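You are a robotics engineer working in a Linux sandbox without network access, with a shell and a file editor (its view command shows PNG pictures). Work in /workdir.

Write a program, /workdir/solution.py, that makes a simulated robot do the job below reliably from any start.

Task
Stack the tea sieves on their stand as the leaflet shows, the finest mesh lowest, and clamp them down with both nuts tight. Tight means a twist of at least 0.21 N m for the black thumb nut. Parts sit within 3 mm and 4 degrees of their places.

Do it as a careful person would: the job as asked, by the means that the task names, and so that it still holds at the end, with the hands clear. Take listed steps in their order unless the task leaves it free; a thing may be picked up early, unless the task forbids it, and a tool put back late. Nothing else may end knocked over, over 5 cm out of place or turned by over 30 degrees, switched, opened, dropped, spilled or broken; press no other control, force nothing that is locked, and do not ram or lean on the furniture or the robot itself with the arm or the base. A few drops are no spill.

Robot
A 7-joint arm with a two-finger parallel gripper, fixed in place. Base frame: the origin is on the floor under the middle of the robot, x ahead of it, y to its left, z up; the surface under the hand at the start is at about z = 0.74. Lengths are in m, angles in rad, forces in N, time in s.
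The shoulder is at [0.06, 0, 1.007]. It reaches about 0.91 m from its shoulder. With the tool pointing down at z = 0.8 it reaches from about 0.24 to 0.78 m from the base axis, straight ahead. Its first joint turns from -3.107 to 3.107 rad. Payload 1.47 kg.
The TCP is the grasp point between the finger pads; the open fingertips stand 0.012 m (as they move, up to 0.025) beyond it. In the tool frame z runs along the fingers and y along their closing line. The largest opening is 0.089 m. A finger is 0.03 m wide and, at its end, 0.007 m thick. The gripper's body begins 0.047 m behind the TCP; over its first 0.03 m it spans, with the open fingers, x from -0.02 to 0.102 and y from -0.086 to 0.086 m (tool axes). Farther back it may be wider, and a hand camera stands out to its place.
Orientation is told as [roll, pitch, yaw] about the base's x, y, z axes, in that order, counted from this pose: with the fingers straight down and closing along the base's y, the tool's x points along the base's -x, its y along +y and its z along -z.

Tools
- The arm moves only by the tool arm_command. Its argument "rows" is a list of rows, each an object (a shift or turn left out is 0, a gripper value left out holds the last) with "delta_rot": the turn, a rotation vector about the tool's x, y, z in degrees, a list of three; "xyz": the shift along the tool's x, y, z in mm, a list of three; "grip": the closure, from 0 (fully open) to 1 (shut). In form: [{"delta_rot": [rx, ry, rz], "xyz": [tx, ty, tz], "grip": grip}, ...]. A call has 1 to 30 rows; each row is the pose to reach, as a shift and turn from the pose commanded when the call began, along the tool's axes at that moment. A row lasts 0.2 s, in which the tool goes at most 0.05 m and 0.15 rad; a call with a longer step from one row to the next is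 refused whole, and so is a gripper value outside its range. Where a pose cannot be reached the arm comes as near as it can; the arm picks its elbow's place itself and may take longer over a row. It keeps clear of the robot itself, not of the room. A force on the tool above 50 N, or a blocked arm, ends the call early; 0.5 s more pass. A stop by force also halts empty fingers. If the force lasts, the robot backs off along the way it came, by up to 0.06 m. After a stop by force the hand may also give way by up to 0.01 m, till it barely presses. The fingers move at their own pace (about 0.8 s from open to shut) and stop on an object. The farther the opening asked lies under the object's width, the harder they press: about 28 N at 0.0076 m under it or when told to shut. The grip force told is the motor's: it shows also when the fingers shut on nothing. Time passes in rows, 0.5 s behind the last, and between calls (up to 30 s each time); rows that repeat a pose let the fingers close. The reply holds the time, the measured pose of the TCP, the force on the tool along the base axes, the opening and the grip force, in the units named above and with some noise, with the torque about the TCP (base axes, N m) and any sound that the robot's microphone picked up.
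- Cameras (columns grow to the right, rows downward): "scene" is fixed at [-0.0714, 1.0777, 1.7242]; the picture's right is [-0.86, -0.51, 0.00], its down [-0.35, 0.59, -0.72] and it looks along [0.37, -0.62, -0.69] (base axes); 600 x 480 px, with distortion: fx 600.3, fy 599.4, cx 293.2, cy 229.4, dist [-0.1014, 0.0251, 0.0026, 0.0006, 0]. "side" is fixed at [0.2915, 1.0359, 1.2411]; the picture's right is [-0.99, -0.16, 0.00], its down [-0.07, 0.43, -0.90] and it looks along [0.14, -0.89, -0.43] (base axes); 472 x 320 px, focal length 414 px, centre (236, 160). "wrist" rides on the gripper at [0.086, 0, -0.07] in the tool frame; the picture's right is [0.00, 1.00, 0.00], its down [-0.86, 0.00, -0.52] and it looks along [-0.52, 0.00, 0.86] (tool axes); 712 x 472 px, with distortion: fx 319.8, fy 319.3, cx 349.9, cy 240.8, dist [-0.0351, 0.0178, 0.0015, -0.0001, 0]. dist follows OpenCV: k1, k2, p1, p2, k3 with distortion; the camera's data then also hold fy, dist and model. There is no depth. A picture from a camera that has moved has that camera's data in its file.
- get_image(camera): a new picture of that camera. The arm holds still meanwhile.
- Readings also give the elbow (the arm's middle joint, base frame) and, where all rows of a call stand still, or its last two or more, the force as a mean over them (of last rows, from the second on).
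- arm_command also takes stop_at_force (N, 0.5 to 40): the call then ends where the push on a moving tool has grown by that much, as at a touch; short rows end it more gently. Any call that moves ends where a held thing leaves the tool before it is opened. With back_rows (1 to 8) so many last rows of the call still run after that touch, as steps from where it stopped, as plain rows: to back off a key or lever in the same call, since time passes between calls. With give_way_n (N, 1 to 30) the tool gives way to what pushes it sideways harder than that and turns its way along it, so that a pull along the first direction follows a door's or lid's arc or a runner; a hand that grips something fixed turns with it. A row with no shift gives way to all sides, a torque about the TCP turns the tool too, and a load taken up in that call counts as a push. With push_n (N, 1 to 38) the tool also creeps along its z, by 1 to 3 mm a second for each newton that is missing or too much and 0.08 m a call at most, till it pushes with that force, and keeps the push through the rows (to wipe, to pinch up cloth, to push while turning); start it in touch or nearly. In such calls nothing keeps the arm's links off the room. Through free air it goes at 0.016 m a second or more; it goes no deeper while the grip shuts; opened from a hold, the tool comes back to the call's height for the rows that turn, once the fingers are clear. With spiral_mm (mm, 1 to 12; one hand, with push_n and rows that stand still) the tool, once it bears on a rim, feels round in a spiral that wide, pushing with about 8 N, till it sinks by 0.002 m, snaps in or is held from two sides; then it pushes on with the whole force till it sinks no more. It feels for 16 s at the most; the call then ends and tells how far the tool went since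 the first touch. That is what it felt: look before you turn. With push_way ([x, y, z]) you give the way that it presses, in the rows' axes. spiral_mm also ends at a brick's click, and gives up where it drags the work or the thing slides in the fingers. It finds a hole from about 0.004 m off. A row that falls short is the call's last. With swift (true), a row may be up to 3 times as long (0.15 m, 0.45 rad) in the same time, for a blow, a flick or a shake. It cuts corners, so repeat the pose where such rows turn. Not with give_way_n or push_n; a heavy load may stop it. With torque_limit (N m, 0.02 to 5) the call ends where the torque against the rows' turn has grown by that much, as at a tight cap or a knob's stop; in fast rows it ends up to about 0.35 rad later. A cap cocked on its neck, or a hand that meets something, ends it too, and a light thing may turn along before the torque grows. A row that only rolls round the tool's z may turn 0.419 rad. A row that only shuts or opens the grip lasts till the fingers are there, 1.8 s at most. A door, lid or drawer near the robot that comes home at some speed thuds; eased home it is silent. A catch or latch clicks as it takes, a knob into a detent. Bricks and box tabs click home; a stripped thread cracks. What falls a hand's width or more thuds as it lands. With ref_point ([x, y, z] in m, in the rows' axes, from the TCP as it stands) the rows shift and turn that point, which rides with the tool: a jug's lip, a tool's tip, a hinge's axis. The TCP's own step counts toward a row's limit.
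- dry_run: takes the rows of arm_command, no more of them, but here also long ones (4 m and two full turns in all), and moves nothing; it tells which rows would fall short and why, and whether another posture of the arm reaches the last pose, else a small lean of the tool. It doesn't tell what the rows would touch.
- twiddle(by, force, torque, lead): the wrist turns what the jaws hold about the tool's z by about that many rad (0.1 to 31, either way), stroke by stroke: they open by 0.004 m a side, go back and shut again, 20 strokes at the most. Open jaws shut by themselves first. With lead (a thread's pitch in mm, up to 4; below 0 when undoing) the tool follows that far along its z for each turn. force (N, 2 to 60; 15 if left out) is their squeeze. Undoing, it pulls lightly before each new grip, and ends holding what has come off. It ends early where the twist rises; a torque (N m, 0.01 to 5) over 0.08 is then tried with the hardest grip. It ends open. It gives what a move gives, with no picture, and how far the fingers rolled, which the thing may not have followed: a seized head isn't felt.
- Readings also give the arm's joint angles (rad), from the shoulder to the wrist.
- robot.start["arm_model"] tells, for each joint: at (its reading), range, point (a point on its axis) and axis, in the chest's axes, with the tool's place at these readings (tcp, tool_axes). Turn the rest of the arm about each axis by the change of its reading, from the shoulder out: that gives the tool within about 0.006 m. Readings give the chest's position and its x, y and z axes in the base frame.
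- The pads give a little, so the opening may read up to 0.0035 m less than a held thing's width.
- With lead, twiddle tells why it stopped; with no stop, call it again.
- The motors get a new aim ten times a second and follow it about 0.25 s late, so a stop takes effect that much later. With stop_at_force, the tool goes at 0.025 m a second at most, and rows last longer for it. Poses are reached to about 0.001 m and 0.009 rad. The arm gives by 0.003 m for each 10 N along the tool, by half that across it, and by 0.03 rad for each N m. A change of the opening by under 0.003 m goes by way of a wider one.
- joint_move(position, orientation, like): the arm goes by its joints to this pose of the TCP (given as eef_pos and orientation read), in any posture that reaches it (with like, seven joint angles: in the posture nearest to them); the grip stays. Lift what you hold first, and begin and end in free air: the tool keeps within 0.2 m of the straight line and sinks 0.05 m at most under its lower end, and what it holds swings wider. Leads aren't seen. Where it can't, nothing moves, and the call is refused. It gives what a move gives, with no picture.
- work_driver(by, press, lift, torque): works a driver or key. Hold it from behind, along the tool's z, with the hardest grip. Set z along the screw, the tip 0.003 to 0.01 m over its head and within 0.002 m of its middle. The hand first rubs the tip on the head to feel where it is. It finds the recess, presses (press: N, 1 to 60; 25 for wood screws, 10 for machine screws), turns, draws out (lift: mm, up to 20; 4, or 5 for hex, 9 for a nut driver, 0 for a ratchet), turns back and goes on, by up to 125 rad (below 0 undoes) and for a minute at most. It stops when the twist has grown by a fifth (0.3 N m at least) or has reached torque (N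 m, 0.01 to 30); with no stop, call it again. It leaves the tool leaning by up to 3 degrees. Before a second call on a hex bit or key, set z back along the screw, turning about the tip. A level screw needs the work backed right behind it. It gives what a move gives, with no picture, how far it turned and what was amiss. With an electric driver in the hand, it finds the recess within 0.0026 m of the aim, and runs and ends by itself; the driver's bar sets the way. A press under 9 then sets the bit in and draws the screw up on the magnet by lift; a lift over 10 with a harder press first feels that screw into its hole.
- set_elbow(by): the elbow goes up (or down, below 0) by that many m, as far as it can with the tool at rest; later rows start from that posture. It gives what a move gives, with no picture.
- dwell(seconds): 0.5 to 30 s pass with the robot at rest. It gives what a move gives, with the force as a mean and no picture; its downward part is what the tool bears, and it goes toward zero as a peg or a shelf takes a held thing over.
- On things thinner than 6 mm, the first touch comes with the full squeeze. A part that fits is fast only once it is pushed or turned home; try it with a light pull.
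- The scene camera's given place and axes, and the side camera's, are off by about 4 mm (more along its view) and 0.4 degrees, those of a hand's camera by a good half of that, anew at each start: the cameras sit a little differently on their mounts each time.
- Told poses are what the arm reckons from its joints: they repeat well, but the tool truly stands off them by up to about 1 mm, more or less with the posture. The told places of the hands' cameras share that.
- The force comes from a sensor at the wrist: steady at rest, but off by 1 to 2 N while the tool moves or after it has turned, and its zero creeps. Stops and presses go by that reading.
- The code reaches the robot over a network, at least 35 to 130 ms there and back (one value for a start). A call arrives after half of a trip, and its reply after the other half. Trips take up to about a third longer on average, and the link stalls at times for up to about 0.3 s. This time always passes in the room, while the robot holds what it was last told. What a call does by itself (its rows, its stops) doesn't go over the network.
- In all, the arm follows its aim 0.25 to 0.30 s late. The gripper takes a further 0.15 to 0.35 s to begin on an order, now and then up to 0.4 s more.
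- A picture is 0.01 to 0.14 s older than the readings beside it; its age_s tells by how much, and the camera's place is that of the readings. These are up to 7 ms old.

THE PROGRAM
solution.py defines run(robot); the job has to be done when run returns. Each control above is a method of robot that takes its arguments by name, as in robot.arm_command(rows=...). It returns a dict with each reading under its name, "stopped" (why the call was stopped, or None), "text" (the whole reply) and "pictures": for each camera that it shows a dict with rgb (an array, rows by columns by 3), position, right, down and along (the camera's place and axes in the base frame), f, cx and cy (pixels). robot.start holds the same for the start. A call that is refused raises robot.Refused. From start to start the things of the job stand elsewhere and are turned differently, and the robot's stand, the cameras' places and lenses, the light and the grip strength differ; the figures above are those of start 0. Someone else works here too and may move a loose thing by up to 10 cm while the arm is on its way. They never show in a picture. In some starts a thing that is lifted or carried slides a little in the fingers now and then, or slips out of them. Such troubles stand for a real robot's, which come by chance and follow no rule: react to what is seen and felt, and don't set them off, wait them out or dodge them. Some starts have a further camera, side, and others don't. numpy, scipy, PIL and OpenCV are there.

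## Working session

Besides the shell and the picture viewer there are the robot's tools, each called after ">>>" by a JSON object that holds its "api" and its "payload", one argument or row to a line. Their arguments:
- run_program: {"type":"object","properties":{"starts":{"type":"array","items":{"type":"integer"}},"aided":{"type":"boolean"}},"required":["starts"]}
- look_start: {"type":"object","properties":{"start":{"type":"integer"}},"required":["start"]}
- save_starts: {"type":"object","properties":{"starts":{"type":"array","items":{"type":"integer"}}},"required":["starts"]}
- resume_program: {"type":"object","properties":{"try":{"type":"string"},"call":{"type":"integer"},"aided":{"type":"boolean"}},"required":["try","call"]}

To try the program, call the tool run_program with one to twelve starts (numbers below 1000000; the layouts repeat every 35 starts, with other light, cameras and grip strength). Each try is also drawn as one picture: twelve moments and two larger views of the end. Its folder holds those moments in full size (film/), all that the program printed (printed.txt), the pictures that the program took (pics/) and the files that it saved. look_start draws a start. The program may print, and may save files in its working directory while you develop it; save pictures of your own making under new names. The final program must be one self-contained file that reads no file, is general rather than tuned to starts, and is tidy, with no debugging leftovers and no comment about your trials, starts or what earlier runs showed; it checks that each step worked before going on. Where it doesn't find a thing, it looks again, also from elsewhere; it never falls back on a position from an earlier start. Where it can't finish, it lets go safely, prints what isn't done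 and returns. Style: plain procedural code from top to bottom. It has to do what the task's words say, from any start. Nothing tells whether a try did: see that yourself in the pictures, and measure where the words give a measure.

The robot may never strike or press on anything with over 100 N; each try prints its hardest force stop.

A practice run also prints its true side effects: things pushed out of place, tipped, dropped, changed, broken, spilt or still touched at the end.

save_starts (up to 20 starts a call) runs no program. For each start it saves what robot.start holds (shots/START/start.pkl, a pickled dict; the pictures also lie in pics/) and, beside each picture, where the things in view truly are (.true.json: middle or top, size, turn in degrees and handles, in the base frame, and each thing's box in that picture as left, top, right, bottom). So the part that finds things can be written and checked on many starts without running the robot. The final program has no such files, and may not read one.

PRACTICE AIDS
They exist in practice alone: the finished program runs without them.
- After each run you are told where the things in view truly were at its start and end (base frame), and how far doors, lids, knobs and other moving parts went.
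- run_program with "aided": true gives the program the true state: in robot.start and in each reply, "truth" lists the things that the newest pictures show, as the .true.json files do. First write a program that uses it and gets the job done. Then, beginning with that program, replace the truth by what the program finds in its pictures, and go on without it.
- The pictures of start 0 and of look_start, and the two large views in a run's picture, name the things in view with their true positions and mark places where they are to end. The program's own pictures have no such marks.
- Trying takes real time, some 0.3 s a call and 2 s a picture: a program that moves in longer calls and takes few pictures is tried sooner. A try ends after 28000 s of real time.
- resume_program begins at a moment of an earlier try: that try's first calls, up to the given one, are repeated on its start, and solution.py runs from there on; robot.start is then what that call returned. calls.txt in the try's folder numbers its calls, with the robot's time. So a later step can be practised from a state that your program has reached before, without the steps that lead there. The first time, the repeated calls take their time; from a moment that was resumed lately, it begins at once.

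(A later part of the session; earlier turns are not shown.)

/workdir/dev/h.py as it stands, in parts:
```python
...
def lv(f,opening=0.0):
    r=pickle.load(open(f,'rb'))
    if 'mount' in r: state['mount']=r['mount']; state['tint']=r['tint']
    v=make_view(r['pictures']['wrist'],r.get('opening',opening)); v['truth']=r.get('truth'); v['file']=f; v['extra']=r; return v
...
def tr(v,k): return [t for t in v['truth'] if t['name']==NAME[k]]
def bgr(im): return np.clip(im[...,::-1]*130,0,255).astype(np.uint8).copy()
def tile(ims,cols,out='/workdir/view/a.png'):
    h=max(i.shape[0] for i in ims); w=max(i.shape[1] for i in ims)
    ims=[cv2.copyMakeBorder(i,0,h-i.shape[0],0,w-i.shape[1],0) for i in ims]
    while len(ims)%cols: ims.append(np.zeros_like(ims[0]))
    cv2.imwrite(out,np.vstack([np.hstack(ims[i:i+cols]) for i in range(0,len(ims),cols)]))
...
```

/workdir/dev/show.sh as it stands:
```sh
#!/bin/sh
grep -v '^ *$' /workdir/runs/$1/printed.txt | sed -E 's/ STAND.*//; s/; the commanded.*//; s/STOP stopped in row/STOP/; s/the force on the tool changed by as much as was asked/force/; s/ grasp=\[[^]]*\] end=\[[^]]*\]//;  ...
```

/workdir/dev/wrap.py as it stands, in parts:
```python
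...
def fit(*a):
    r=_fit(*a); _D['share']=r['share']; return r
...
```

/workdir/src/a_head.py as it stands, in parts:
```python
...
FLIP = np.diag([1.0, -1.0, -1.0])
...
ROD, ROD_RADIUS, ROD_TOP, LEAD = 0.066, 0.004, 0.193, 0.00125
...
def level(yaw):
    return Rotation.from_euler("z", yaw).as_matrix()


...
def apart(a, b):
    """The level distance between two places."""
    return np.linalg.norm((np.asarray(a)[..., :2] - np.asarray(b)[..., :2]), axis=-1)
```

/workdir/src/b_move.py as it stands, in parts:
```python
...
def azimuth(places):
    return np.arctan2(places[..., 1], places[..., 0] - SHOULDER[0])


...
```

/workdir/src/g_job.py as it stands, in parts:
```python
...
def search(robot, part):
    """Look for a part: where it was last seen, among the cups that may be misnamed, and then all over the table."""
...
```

>>> {"api": "resume_program", "payload": {
  "try": "runs/032_start34",
  "call": 194,
  "aided": true
}}

```text
start 34: the program ran to its end; ended at 322 s after 9 calls; force stops 0; side effects: none; picture: runs/035_start34/film.png
truly, at the start (base frame, m): sieve stand middle [0.35, 0.385, 0.836], turned -44.0 degrees; sieve pan middle [0.6, 0.14, 0.754], turned 59.0 degrees; black test sieve middle [0.455, 0.243, 0.754], turned -125.0 degrees; yellow test sieve middle [0.404, 0.108, 0.754], turned 46.0 degrees; green test sieve middle [0.125, 0.617, 0.754], turned -118.0 degrees; blue test sieve middle [0.57, 0.415, 0.754], turned -61.0 degrees; red test sieve middle [0.271, 0.539, 0.754], turned -140.0 degrees; sieve lid middle [0.072, 0.455, 0.752], turned 33.0 degrees; clamp bar middle [0.177, 0.34, 0.754], turned 79.0 degrees; black thumb nut middle [0.269, 0.217, 0.75], turned -7.0 degrees; black thumb nut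 middle [0.556, 0.278, 0.75], turned -87.0 degrees
truly, at the end (base frame, m): sieve stand middle [0.35, 0.385, 0.836], turned -44.0 degrees; sieve pan middle [0.35, 0.385, 0.77], turned 119.0 degrees; black test sieve middle [0.349, 0.386, 0.792], turned -95.0 degrees; yellow test sieve middle [0.348, 0.386, 0.814], turned 107.0 degrees; green test sieve middle [0.348, 0.386, 0.836], turned -163.0 degrees; blue test sieve middle [0.349, 0.386, 0.858], turned -47.0 degrees; red test sieve middle [0.349, 0.385, 0.88], turned -140.0 degrees; sieve lid middle [0.348, 0.386, 0.9], turned 3.0 degrees; clamp bar middle [0.349, 0.385, 0.911], turned 136.0 degrees; black thumb nut middle [0.269, 0.217, 0.75], turned -7.0 degrees; black thumb nut middle [0.398, 0.339, 0.941], turned 77.0 degrees; sieve leaflet middle [0.345, 0.752, 0.873], turned -43.0 degrees; travel set leaflet middle [0.775, 0.486, 0.873], turned 135.0 degrees
```

```bash
cd /workdir; dev/show.sh 034_start31; dev/show.sh 035_start34; cat dev/t33.py
```

```text
#1 image
PEEK begin [0.45  0.307] -45.0  1, 0|  2,-1|  2, 0|  2, 0|  1, 0|  0, 0|  0, 1|  1, 1| [(0.955, 123.0), (0.75, -152.0)]
#2 t=359.6 arm_c 14 {'stop_at_force': 4} pos=[0.4974 0.2596 0.961 ] w=0.0269 g=22 F=[-1.9 -3.   1. ] Mz=0.010 j7=-1.583 STOP 12: force
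#3 image
PEEK touch [0.45  0.307] -45.0 -1, 0|  0, 1|  1, 1|  1, 1|  1, 1|  1, 2|  1, 2| -1, 0| [(0.942, 123.0), (0.75, -152.0)]
#4 t=362.7 arm_c 11 {'push_n': 5} pos=[0.4971 0.2593 0.9602] w=0.0269 g=22 F=[-3.2 -3.2  4.3] Mz=0.030 j7=2.585  
#5 image
PEEK twist [0.45  0.307] -45.0 -1, 0|  0, 1|  1, 1|  1, 1|  1, 1|  1, 2|  1, 2| -1, 0| [(0.941, -118.0), (0.75, -152.0)]
#6 t=365.1 arm_c 7 {'stop_at_force': 5} pos=[0.4972 0.2593 0.9602] w=0.0269 g=22 F=[-2.8 -4.2 -0.1] Mz=0.030 j7=2.585 STOP 7: force
#7 image
PEEK pull [0.45  0.307] -45.0 -1, 0|  0, 1|  1, 1|  1, 1|  1, 1|  1, 2|  1, 2| -1, 0| [(0.941, -118.0), (0.75, -152.0)]
#8 t=366.8 arm_c 1  pos=[0.4971 0.2593 0.9602] w=0.0439 g=0 F=[ 0.  -0.1 -0.2] Mz=0.000 j7=2.583  
#9 image
PEEK open [0.45  0.307] -45.0 -1, 0|  0, 1|  1, 1|  1, 1|  1, 1|  1, 2|  1, 2| -1, 0| [(0.941, -118.0), (0.75, -152.0)]
END clock 366.8
#1 image
PEEK begin [0.35  0.385] -44.0  0, 0|  0, 0| -1, 0| -1, 0| -1, 0| -1, 0| -1, 0| -1, 0| [(0.75, -7.0), (0.954, -43.0)]
#2 t=314.7 arm_c 14 {'stop_at_force': 4} pos=[0.3979 0.339  0.9614] w=0.0269 g=28 F=[ 2.  -0.9 -1.7] Mz=-0.020 j7=-1.597 STOP 12: force
#3 image
PEEK touch [0.35  0.385] -44.0  0, 0| -1, 1| -2, 1| -2, 1| -1, 1| -1, 0| -2, 1| -1, 0| [(0.75, -7.0), (0.942, -43.0)]
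#4 t=317.9 arm_c 11 {'push_n': 5} pos=[0.3973 0.3403 0.9604] w=0.0269 g=27 F=[2.2 0.9 3.6] Mz=0.030 j7=2.588  
#5 image
PEEK twist [0.35  0.385] -44.0  0, 0| -1, 1| -2, 1| -2, 1| -1, 1| -1, 0| -2, 1| -1, 0| [(0.75, -7.0), (0.941, 77.0)]
#6 t=320.3 arm_c 7 {'stop_at_force': 5} pos=[0.3973 0.3403 0.9605] w=0.0269 g=29 F=[ 3.2  0.5 -0.6] Mz=0.010 j7=2.59 STOP 7: force
#7 image
PEEK pull [0.35  0.385] -44.0  0, 0| -1, 1| -2, 1| -2, 1| -1, 1| -1, 0| -2, 1| -1, 0| [(0.75, -7.0), (0.941, 77.0)]
#8 t=322.0 arm_c 1  pos=[0.3964 0.3402 0.9606] w=0.0439 g=0 F=[0.1 0.1 0. ] Mz=0.000 j7=2.592  
#9 image
PEEK open [0.35  0.385] -44.0  0, 0| -1, 1| -2, 1| -2, 1| -1, 1| -1, 0| -2, 1| -1, 0| [(0.75, -7.0), (0.941, 77.0)]
END clock 322.0
from h import *
import re
for d in sorted(glob.glob(sys.argv[1])):
    L=open(d+'/printed.txt').read().split('\n')
    for i,l in enumerate(L):
        if '> start_nut' not in l: continue
        over=np.array([float(x) for x in re.search(r'over=\[([^\]]*)\]',l)[1].split()])
        P=lambda l:np.array([float(x) for x in re.search(r'pos=\[([^\]]*)\]',l)[1].split()])
        F=lambda l:np.array([float(x) for x in re.search(r'F=\[([^\]]*)\]',l)[1].split()])
        pre=P(L[i+1]); t=P(L[i+2])
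        rest=[P(x) for x in L[i:i+32] if 'torque_limit' in x]
        if not rest: continue
        rest=np.mean(rest,0)
        g=[x for x in L[:i] if '< gauge_stand' in x][-1]
        S=re.search(r'TRUE \[\[([^\]]*)\] yaw=([-\d.]+)',g); St=np.array([float(x) for x in S[1].split(',')]); yaw=np.radians(float(S[2]))
        E=re.search(r'<stand \[([^\]]*)\] yaw=([-\d.]+)',g); Se=np.array([float(x) for x in E[1].split()])
        R=level(azimuth(over)); f=lambda x:'%5.1f,%5.1f'%tuple((x[:3]@R)[:2]*1000)
        rodway=unit((over[:3]-Se)*(1,1,0))
        print(d[-8:],'r=%.2f'%apart(over,SHOULDER),'pre-aim',f(pre-over[:3]),'touch-aim',f(t-over[:3]),'z %.4f'%t[2],'rest-aim',f(rest-over[:3]),'rodway',f(rodway/1000),'stand true-est',f(St-Se),'F',F(L[i+2]))
```

```bash
cd /workdir/dev && cat > t51.py <<'EOF'
from h import *
ims=[]
for f in sys.argv[1:]:
    v=lv(f); im=bgr(v['img']*1.5); c=im[150:430,230:470]; ims.append(cv2.resize(c,None,fx=2,fy=2,interpolation=cv2.INTER_CUBIC))
tile(ims,3)
EOF
python t51.py ../runs/032_start29/v250.pkl ../runs/032_start31/v230.pkl ../runs/032_start34/v192.pkl ../runs/033_start29/v001.pkl ../runs/034_start31/v001.pkl ../runs/035_start34/v001.pkl
```

```text
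(no output)
```

View /workdir/view/a.png

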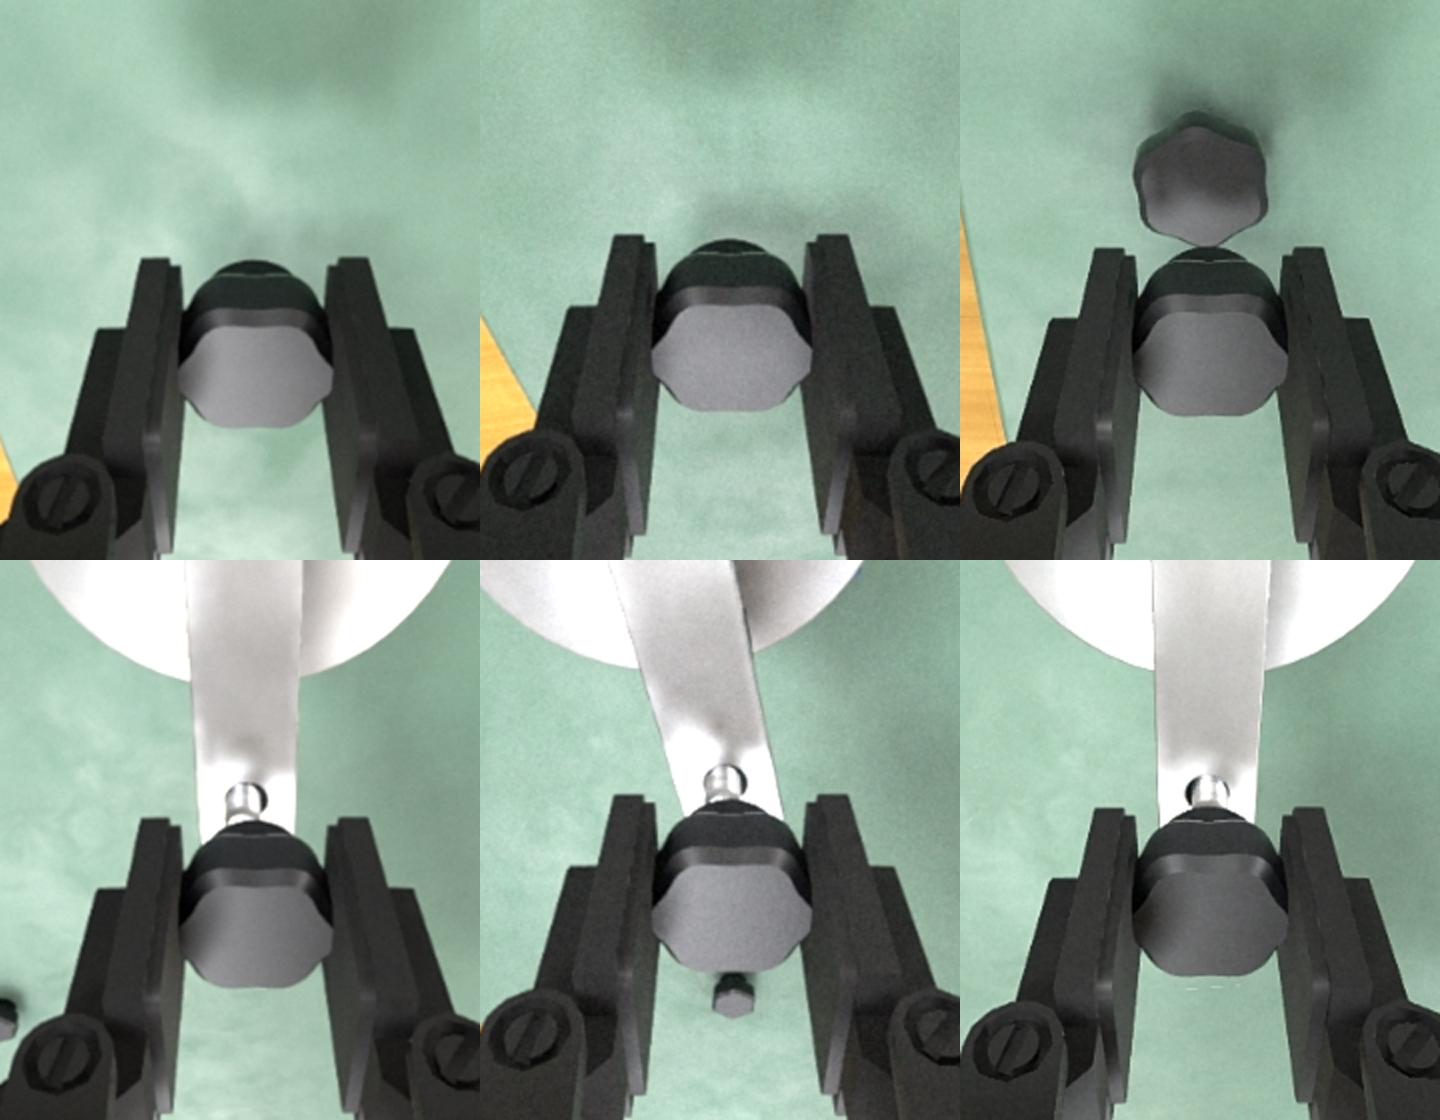

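```bash
cd /workdir/dev && cat > t52.py <<'EOF'
from h import *
import re
rows=[]
for d in sorted(sum([glob.glob(f'../runs/{n}_start*') for n in sys.argv[1:]],[])):
    L=open(d+'/printed.txt').read().split('\n')
    P=lambda l:np.array([float(x) for x in re.search(r'pos=\[([^\]]*)\]',l)[1].split()])
    F=lambda l:np.array([float(x) for x in re.search(r'F=\[([^\]]*)\]',l)[1].split()])
    for i,l in enumerate(L):
        if '> start_nut' not in l: continue
        im=[re.search(r'#(\d+) image',x) for x in L[:i]]; f=f"{d}/v{int([m for m in im if m][-1][1]):03d}.pkl"
        v=lv(f); pl,ax=v['tool']; n=min(tr(v,'nut'),key=lambda t:np.linalg.norm(t['centre']-pl))
        if n.get('tilt',0)>10: continue
        g=[x for x in L[:i] if '< gauge_stand' in x][-1]
        S=re.search(r'TRUE \[\[([^\]]*)\] yaw=([-\d.]+)',g); St=np.array([float(x) for x in S[1].split(',')])
        E=re.search(r'<stand \[([^\]]*)\] yaw=([-\d.]+)',g); Se=np.array([float(x) for x in E[1].split()]); ye=np.radians(float(E[2]))
        pre=P(L[i+1]); aim=min([Se+s*ROD*level(ye)[:,0] for s in(-1,1)],key=lambda a:apart(a,pre))
        R=level(azimuth(pre)+1.6)@FLIP
        held=dict(kind='nut',place=pl+ax@(0,0,0.0085),axes=ax@FLIP)
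        a=fit([v],held,(0.0015,0.0003,0.0005,0,0,0)); b=fit([v],held,(0.0015,0.0003,1e-5,0,0,0))
        t=P(L[i+2]); Ft=F(L[i+2])-F(L[i+1])
        mis=((t-aim)+Ft*0.00015)@R*1000
        rows.append([*((n['centre']-pl)@ax*1000),*((St-Se)@R*1000)[:2],*((a['place']-pl)@ax*1000),a['share'],((b['place']-pl)@ax*1000)[0],*((pre-aim)@R*1000)[:2],*mis[:2],t[2]*1000-960])
        print(f[8:],' '.join('%5.1f'%x for x in rows[-1]))
rows=np.array(rows); print('nut-tcp xyz | stand true-est xy | fit xyz share | fit x | pre-aim xy | rod-aim felt xy | z')
print(np.round(rows.mean(0),2)); print(np.round(rows.std(0),2))
ok=rows[:,-1]<2.0; r=rows[ok]
print('felt x vs fit x',np.corrcoef(r[:,12],r[:,5])[0,1],np.corrcoef(r[:,12],r[:,9])[0,1],np.std(r[:,12]),np.std(r[:,12]+r[:,5]),np.std(r[:,12]+r[:,9]),'y',np.mean(r[:,13]),np.std(r[:,13]))
EOF
python t52.py 029 032
```

```text
029_start16/v171.pkl  -0.3   0.7  18.3  -0.9   0.3  -0.7   0.0   8.5   1.0  -0.7  -0.3   0.4  -0.7  -0.0   1.1
029_start16/v218.pkl   0.0   0.9  19.0  -0.9   0.8  -0.5  -0.0   8.4   1.0  -0.6   0.4   0.3   0.2   0.3   2.1
029_start17/v222.pkl   0.7  -0.1  18.3   0.5  -0.5  -0.2   0.0   8.5   1.0  -0.2   0.4  -0.1   0.2  -0.7   0.9
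029_start17/v269.pkl   0.5  -0.2  19.1   0.2   0.1  -0.1   0.0   8.5   1.0  -0.0   0.5  -0.2  -0.2  -0.4   1.0
029_start18/v186.pkl  -1.3  -0.0  18.5  -0.5  -0.6  -1.3   0.0   8.2   1.0  -1.6  -0.5  -0.1  -0.2   0.3   0.6
029_start18/v233.pkl   0.7  -0.6  19.4  -0.5  -0.9   0.3   0.0   8.5   1.0   0.3  -0.2  -0.1  -0.7  -0.4   1.3
029_start19/v257.pkl   1.8  -0.4  19.4  -0.0  -0.8   1.3  -0.1   8.8   1.0   1.5   0.1   0.2  -0.4  -1.0   2.4
029_start19/v304.pkl   0.9   0.5  19.3   0.1  -0.5   0.5  -0.1   8.4   1.0   0.4  -0.3  -0.2  -1.3  -0.7   0.9
029_start20/v177.pkl   0.9  -0.6  18.1  -0.8  -1.0  -0.4  -0.2   8.2   0.9  -0.6   0.1   0.2  -1.4  -0.7   0.2
029_start20/v232.pkl   0.3  -0.7  18.8   0.4  -1.2  -0.4  -0.1   8.4   0.9  -0.5  -0.0   0.2   0.2  -0.7   1.1
029_start21/v189.pkl   1.4   0.5  19.1   1.2   0.8   0.7   0.1   8.5   1.0   0.7   0.3   0.1  -0.8   0.4   1.1
029_start21/v236.pkl   2.1   1.0  19.1  -0.2   1.0   1.0   0.1   8.6   1.0   1.1  -0.0   0.2  -1.9   0.4   1.4
029_start22/v186.pkl   0.3   0.6  18.8   0.7   1.1  -0.6   0.0   8.3   1.0  -0.7  -0.4  -0.3  -0.1   1.1   1.1
029_start22/v234.pkl   2.4   0.4  19.0   0.3   0.3   1.1   0.0   8.6   1.0   1.1   0.1  -0.1  -1.4   0.4   1.5
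029_start24/v200.pkl   1.8  -0.1  18.3   0.1  -0.3  -0.3   0.0   8.2   1.0  -0.6  -0.2   0.0  -1.1  -0.2   1.3
029_start24/v247.pkl   0.9   0.2  18.4   0.2   0.4  -0.8   0.0   8.3   1.0  -1.0  -0.2   0.2  -0.5  -0.4   1.3
029_start25/v171.pkl   0.2  -1.0  19.4   0.1  -1.8  -0.2  -0.0   8.4   1.0  -0.3  -0.0   0.6  -1.2  -1.5   1.4
029_start25/v223.pkl   0.1  -1.8  19.1   0.1  -0.1  -0.3  -0.0   8.4   1.0  -0.4   0.3   0.6  -0.2  -0.4   1.2
029_start26/v201.pkl   0.3  -0.3  19.0  -0.4  -0.9  -0.2  -0.1   8.5   1.0  -0.3  -0.6   0.2  -1.0  -0.8   1.4
029_start26/v248.pkl   0.4  -0.6  19.3   0.9  -1.2  -0.1  -0.0   8.6   1.0  -0.1   0.1   0.4   0.1  -0.5   1.8
032_start27/v197.pkl   1.3   0.2  19.3   1.1  -0.2   0.7   0.0   8.6   1.0   0.7   0.1   0.2  -1.5   0.4   1.2
032_start27/v246.pkl   1.4   0.6  18.3   0.4   0.1  -0.6   0.0   8.4   1.0  -0.7  -0.1   0.0  -1.1   0.1   1.2
032_start28/v276.pkl   1.7   0.4  19.9   0.9  -0.1   0.5   0.0   8.6   1.0   0.6   0.1   0.1  -0.5  -0.3   1.0
032_start28/v367.pkl   0.7  -0.0  18.5   0.7  -0.0  -0.1  -0.0   8.5   1.0  -0.2  -0.7   0.1  -0.2   0.5   0.8
032_start29/v250.pkl  -0.0  -1.1  19.0  -1.0  -1.4  -0.3  -0.1   8.6   0.9  -0.3   0.1   0.0   0.3   0.1   2.9
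032_start29/v568.pkl  -0.2  -0.8  19.5   1.0  -1.0  -0.5  -0.1   8.4   0.9  -0.6  -0.3  -0.6   0.4  -0.3   0.8
032_start30/v202.pkl  -0.3   0.8  19.6  -1.3   0.1  -0.5   0.1   8.6   1.0  -0.4  -0.9  -0.1  -0.6   0.5   1.6
032_start30/v251.pkl   0.4  -0.1  19.9  -1.1   0.3  -0.1   0.1   8.5   1.0  -0.1   0.1   0.1  -1.2   0.3   2.7
032_start31/v230.pkl   0.5  -1.1  19.3  -0.1  -1.5  -0.3  -0.1   8.3   1.0  -0.5  -0.1  -0.3  -1.1  -1.0   1.2
032_start31/v280.pkl   0.1  -1.2  19.7  -0.2  -1.1  -0.6  -0.1   8.4   1.0  -0.7   0.0   0.4  -0.6  -0.2   1.1
032_start32/v206.pkl   1.3  -1.0  18.8   1.1  -1.5  -0.1  -0.0   8.4   1.0  -0.2  -0.1   0.3   0.2  -0.8   1.3
032_start32/v256.pkl   0.3  -0.3  18.5   1.0  -0.1  -0.9  -0.0   8.3   1.0  -1.0   0.3  -0.0   0.5  -0.2   0.8
032_start33/v188.pkl   0.2   0.0  19.4   0.6  -0.2   0.1  -0.0   8.6   1.0   0.2   0.2   0.0  -0.3  -0.6   1.4
032_start33/v237.pkl   0.2  -0.3  18.7   1.0  -0.4  -0.3  -0.0   8.6   1.0  -0.3  -0.2  -0.1   0.2  -0.3   1.5
032_start34/v192.pkl   0.7   0.5  20.0  -1.5   1.2   0.5  -0.1   8.5   1.0   0.5  -0.2   0.3   0.3   0.0   2.7
032_start34/v241.pkl  -0.6   0.6  19.5  -0.7   0.1  -0.2  -0.1   8.3   1.0  -0.3  -0.5   0.4  -1.3   1.0   1.4
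nut-tcp xyz | stand true-est xy | fit xyz share | fit x | pre-aim xy | rod-aim felt xy | z
[ 0.6  -0.12 19.04  0.06 -0.29 -0.11 -0.02  8.45  0.98 -0.16 -0.09  0.09 -0.53 -0.18  1.35]
[0.78 0.68 0.51 0.75 0.77 0.57 0.06 0.13 0.03 0.65 0.31 0.24 0.64 0.57 0.57]
felt x vs fit x -0.5073154215295447 -0.4519053984864458 0.635442733057473 0.5908014388487914 0.6553685960863476 y -0.19582274905407573 0.5839768919307151
```

```bash
cd /workdir; wc -l src/*.py; cat src/a_head.py src/b_move.py
```

```text
  108 src/a_head.py
  137 src/b_move.py
   94 src/c_see.py
  178 src/d_fit.py
  121 src/e_find.py
  194 src/f_plan.py
  522 src/g_job.py
 1354 total
"""Stack the tea sieves on their stand, finest mesh lowest, and clamp them with both thumb nuts.

A thing is a dict: its kind (which part it is, and how it lies), the middle of its top (place) and
its axes. A station is a pose of the tool as (x, y, z, spin), where spin is the turn of the last
joint; the tool points straight down there, or leans outward just enough to reach. The hand's
heading is the way that its camera's side faces.
"""
import math

import cv2
import numpy as np
from scipy import ndimage
from scipy.spatial import ConvexHull
from scipy.spatial.transform import Rotation

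UP = np.array([0.0, 0.0, 1.0])
FLIP = np.diag([1.0, -1.0, -1.0])

# The robot.
SHOULDER = np.array([0.06, 0.0, 1.007])
TOOL_DOWN = np.diag([-1.0, 1.0, -1.0])
UPPER_ARM, FOREARM, WRIST_OFFSET, TOOL_LENGTH = 0.2977, 0.3512, 0.076, 0.247
STRETCH = 0.64              # farthest distance from shoulder to wrist that is used
SPIN_LIMIT = 2.7            # farthest turn of the last joint that is used
OPENING = 0.089
CAMERA = np.array([0.0857, 0.0, -0.071])
CAMERA_AXES = np.array([[0.0, -0.8558, -0.5173], [1.0, 0.0, 0.0], [0.0, -0.5173, 0.8558]])
FINGER_EDGES = np.array([[(15.75, 51.75, -5.4), (15.75, 51.75, 6.6)], [(15.75, 49.0, 9.18), (15.75, 46.5, 9.1)],
                         [(9.7, 44.4, 9.64), (-8.3, 44.4, 9.64)], [(-14.07, 44.4, 2.6), (-14.07, 44.4, -14.4)],
                         [(15.75, 52.64, -22.4), (15.75, 52.64, -11.4)]]) / 1000
HAND = np.array([(x, y, 0.025) for x in (-0.012, 0.012) for y in (-0.016, 0.016)]
                + [(x, y, -0.047) for x in (-0.033, 0.0, 0.033) for y in (-0.05, -0.017, 0.017, 0.05)]
                + [(0, -0.04, -0.025), (0, 0.04, -0.025), (0, -0.07, -0.05), (0, 0.07, -0.05)]
                + [(0.06, 0, -0.06), (0.08, 0, -0.055), (0.1, -0.01, -0.06), (0.1, 0.01, -0.06)])

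# The kit. Heights are counted from the table.
TABLE = 0.74
TABLE_RGB = np.array([0.82, 1.0, 0.89], np.float32)
CUPS = ["pan", "black", "yellow", "green", "blue", "red"]       # the leaflet's order, from below
STEPS = CUPS + ["lid", "bar", "first nut", "second nut", "tightening"]
WALL_RGB = {"black": (0.22, 0.25, 0.24), "yellow": (0.95, 0.79, 0.25), "green": (0.27, 0.5, 0.33),
            "blue": (0.22, 0.39, 0.61), "red": (0.67, 0.27, 0.25)}
BRASS_RGB = (1.0, 0.92, 0.66)
RIM, LID_RIM, SPIGOT = 0.051, 0.016, 0.006
PLATE, PLATE_TOP, RING_TOP = (0.085, 0.062), 0.014, 0.022
BAR, BAR_THICKNESS, FOOT = (0.08, 0.011), 0.01, 0.0413
ROD, ROD_RADIUS, ROD_TOP, LEAD = 0.066, 0.004, 0.193, 0.00125
EASEL_TOP = 0.27
HEIGHT = {**dict.fromkeys(CUPS, 0.028), "lid": 0.024,
          "bar": 0.028, "bar on its side": 0.022, "bar upside down": 0.01,
          "nut": 0.021, "nut on its side": 0.027, "nut upside down": 0.021}
SEATED_TOP = {**{cup: 0.044 + 0.022 * k for k, cup in enumerate(CUPS)}, "lid": 0.172, "bar": 0.185,
              "nut": ROD_TOP + 0.021}

# How each kind is held: TCP over its top, opening before the grasp, width read when it is held.
HOLD = {**dict.fromkeys(CUPS, (0.006, 0.022, 0.0046)), "lid": (0.0125, 0.04, 0.0196),
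        "bar": (0.009, 0.04, 0.022), "bar on its side": (0.008, 0.03, 0.008), "bar upside down": (0.016, 0.04, 0.022),
        "nut": (0.0085, 0.044, 0.0268), "nut on its side": (0.002, 0.046, 0.029), "nut upside down": (0.006, 0.046, 0.0268)}
# Where it is pinched, in its own axes: x, y and the hand's heading. A spare pinch only serves to move it into the open.
PINCHES = {**dict.fromkeys(CUPS, [(0, y, 0) for y in (-0.0494, 0.0494)]),
           **dict.fromkeys(["lid", "bar", "bar upside down", "nut"], [(0, 0, 0)]),
           "bar on its side": [(x, 0.023, np.pi / 2) for x in (-FOOT, FOOT)],
           "nut on its side": [(0.006, 0, 0)], "nut upside down": [(0.004, 0, 0)]}
SPARE_PINCHES = {**dict.fromkeys(["bar", "bar upside down"], [(x, 0, 0) for x in (-0.07, 0.07)]),
                 "bar on its side": [(x, 0.023, -np.pi / 2) for x in (-FOOT, FOOT)],
                 "nut on its side": [(0.006, 0, np.pi)]}
# How many headings of the hand fit it. The round parts take any.
SYMMETRY = {"bar": 2, "bar on its side": 1, "bar upside down": 2, "nut": 6, "nut on its side": 1, "nut upside down": 6}

TRAVEL = TABLE + 0.32       # the empty hand clears everything at this height
LIFT = 0.042                # a part is carried this high, just over the loose ones
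GENTLE = 0.02               # and this far in a row
STAGE = 0.175               # it is raised this far beside the stand
FIRST_TURN = 4 * np.pi / 3  # a nut is started with this turn
FREE_RUN = 30.0             # a nut turns this far, in rad, and is still just clear of the bar
TWISTS = ((0.25, 10.0), (0.5, 2.5))     # N m and rad at most; the wrist's reading peaks well over what the nut keeps

state = {}


def unit(vectors):
    return vectors / (np.linalg.norm(vectors, axis=-1, keepdims=True) + 1e-12)


def wrap(angle):
    return (angle + np.pi) % (2 * np.pi) - np.pi


def level(yaw):
    return Rotation.from_euler("z", yaw).as_matrix()


def yaw_of(axes):
    return math.atan2(axes[1, 0], axes[0, 0])


def tilt_of(axes):
    return math.acos(min(1.0, abs(axes[2, 2])))


def part_of(kind):
    return kind.split()[0]


def apart(a, b):
    """The level distance between two places."""
    return np.linalg.norm((np.asarray(a)[..., :2] - np.asarray(b)[..., :2]), axis=-1)


# ---------------------------------------------------------------- moving

def azimuth(places):
    return np.arctan2(places[..., 1], places[..., 0] - SHOULDER[0])


def on_arc(turn, radius, z):
    return np.array([SHOULDER[0] + radius * math.cos(turn), radius * math.sin(turn), z])


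def lean_at(places):
    """How far the tool has to lean outward to reach these places."""
    arm = places[..., :3] - SHOULDER
    far, hand = np.linalg.norm(arm, axis=-1), math.hypot(TOOL_LENGTH, WRIST_OFFSET)
    slack = np.arccos(np.clip((far ** 2 + hand ** 2 - STRETCH ** 2) / (2 * far * hand), -1, 1))
    return np.maximum(0, np.arctan2(apart(places, SHOULDER), -arm[..., 2]) - math.atan2(WRIST_OFFSET, TOOL_LENGTH) - slack)


def attitude(stations):
    angles = np.stack([azimuth(stations), -lean_at(stations), -stations[..., 3]], -1)
    return Rotation.from_euler("ZYZ", angles.reshape(-1, 3)).as_matrix().reshape(*angles.shape, 3) @ FLIP


def pitched(heading, pitch):
    """The tool's axes, pitched from straight down; below 0 the camera's side goes up."""
    return level(heading) @ Rotation.from_euler("y", pitch).as_matrix() @ FLIP


def station(place, heading):
    return np.append(place, wrap(azimuth(place) - heading))


def raised(at, by):
    return at + np.array([0, 0, by, 0])


def posture(place, axes):
    """Joint angles near a pose, with the elbow up."""
    wrist = place - TOOL_LENGTH * axes[:, 2] - SHOULDER
    turn = math.atan2(wrist[1], wrist[0])
    lean = math.atan2(axes[:, 2] @ level(turn)[:, 0], -axes[2, 2])
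    out = math.hypot(*wrist[:2]) - WRIST_OFFSET * math.cos(lean)
    high = wrist[2] - WRIST_OFFSET * math.sin(lean)
    a, b, c = UPPER_ARM, FOREARM, min(math.hypot(out, high), STRETCH)
    shoulder = math.atan2(out, high) - math.acos((a * a + c * c - b * b) / (2 * a * c)) - 0.177
    elbow = np.pi + 0.4 - math.acos((a * a + b * b - c * c) / (2 * a * b))
    return [turn, shoulder, 0.0, elbow, 0.0, np.pi - shoulder - elbow - lean, float(wrap(turn - yaw_of(axes)))]


def measured_pose():
    reply = state["reply"]
    return np.array(reply["eef_pos"]), Rotation.from_euler("xyz", reply["orientation"]).as_matrix() @ TOOL_DOWN


def note(reply, pose=None):
    """Keep a reply, and the pose that the next rows will count from."""
    state["reply"] = reply
    state["place"], state["axes"] = measured_pose() if pose is None or reply["stopped"] else pose
    return not reply["stopped"]


def follow(robot, poses, step=0.048, opening=None, settle=False, **options):
    """Move the tool through poses. False if something stopped it."""
    dense, place, axes = [], state["place"], state["axes"]
    for goal, goal_axes in poses:
        turn = Rotation.from_matrix(axes.T @ goal_axes).as_rotvec()
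        count = max(1, math.ceil(np.linalg.norm(goal - place) / step), math.ceil(np.linalg.norm(turn) / 0.145))
        dense += [(place + (goal - place) * k / count, axes @ Rotation.from_rotvec(turn * k / count).as_matrix())
                  for k in range(1, count + 1)]
        place, axes = goal, goal_axes
    dense += dense[-1:] * settle
    for first in range(0, len(dense), 30):
        rows = [dict(xyz=((place - state["place"]) @ state["axes"] * 1000).tolist(),
                     delta_rot=Rotation.from_matrix(state["axes"].T @ axes).as_rotvec(degrees=True).tolist(),
                     **({} if opening is None else {"grip": 1 - opening / OPENING}))
                for place, axes in dense[first:first + 30]]
        if not note(robot.arm_command(rows=rows, **options), dense[first + len(rows) - 1]):
            return False
    return True


def between(stations):
    """The poses along straight ways from station to station, a row apart."""
    poses = []
    for a, b in zip(stations, stations[1:]):
        turn = abs(b[3] - a[3] - wrap(azimuth(b) - azimuth(a))) + abs(lean_at(b) - lean_at(a))
        count = max(1, math.ceil(np.linalg.norm((b - a)[:3]) / 0.046), math.ceil(turn / 0.12))
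        poses += [(at[:3], attitude(at)) for at in np.linspace(a, b, count + 1)[1:]]
    return poses


def here():
    return station(state["place"], yaw_of(state["axes"]))


def shift(robot, by, **options):
    return follow(robot, [(state["place"] + by, state["axes"])], **options)


def touch(robot, depth, force, step):
    """Go down gently, by depth at most (up, if below 0). True if the tool met something."""
    place, axes = state["place"], state["axes"]
    if shift(robot, -UP * depth, step=step, stop_at_force=force):
        return False
    if apart(place, state["place"]) < 0.002:
        state["place"], state["axes"] = np.array([*place[:2], state["place"][2]]), axes
    return True


def grip(robot, opening):
    note(robot.arm_command(rows=[dict(grip=1 - opening / OPENING)]), (state["place"], state["axes"]))
    return state["reply"]["gripper_width"]


def rise(robot, opening=None):
    """Take the empty hand straight up, clear of everything."""
    if state["place"][2] < TRAVEL - 0.01:
        follow(robot, between([here(), raised(here(), TRAVEL - state["place"][2])]), opening=opening)


def swing(robot, place, axes):
    """Go to a pose high over the table."""
    rise(robot)
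    angles = Rotation.from_matrix(axes @ TOOL_DOWN.T).as_euler("xyz")
    try:
        return note(robot.joint_move(position=place.tolist(), orientation=angles.tolist(), like=posture(place, axes)),
                    (place, axes))
    except robot.Refused:
        return follow(robot, between([here(), station(place, yaw_of(axes))]) + [(place, axes)], settle=True)


def visit(robot, goal, opening):
    """Bring the empty hand to a station from above."""
    over = raised(goal, max(0.0, TRAVEL - goal[2]))
    return swing(robot, over[:3], attitude(over)) and follow(robot, between([over, goal]), opening=opening, settle=True)
```

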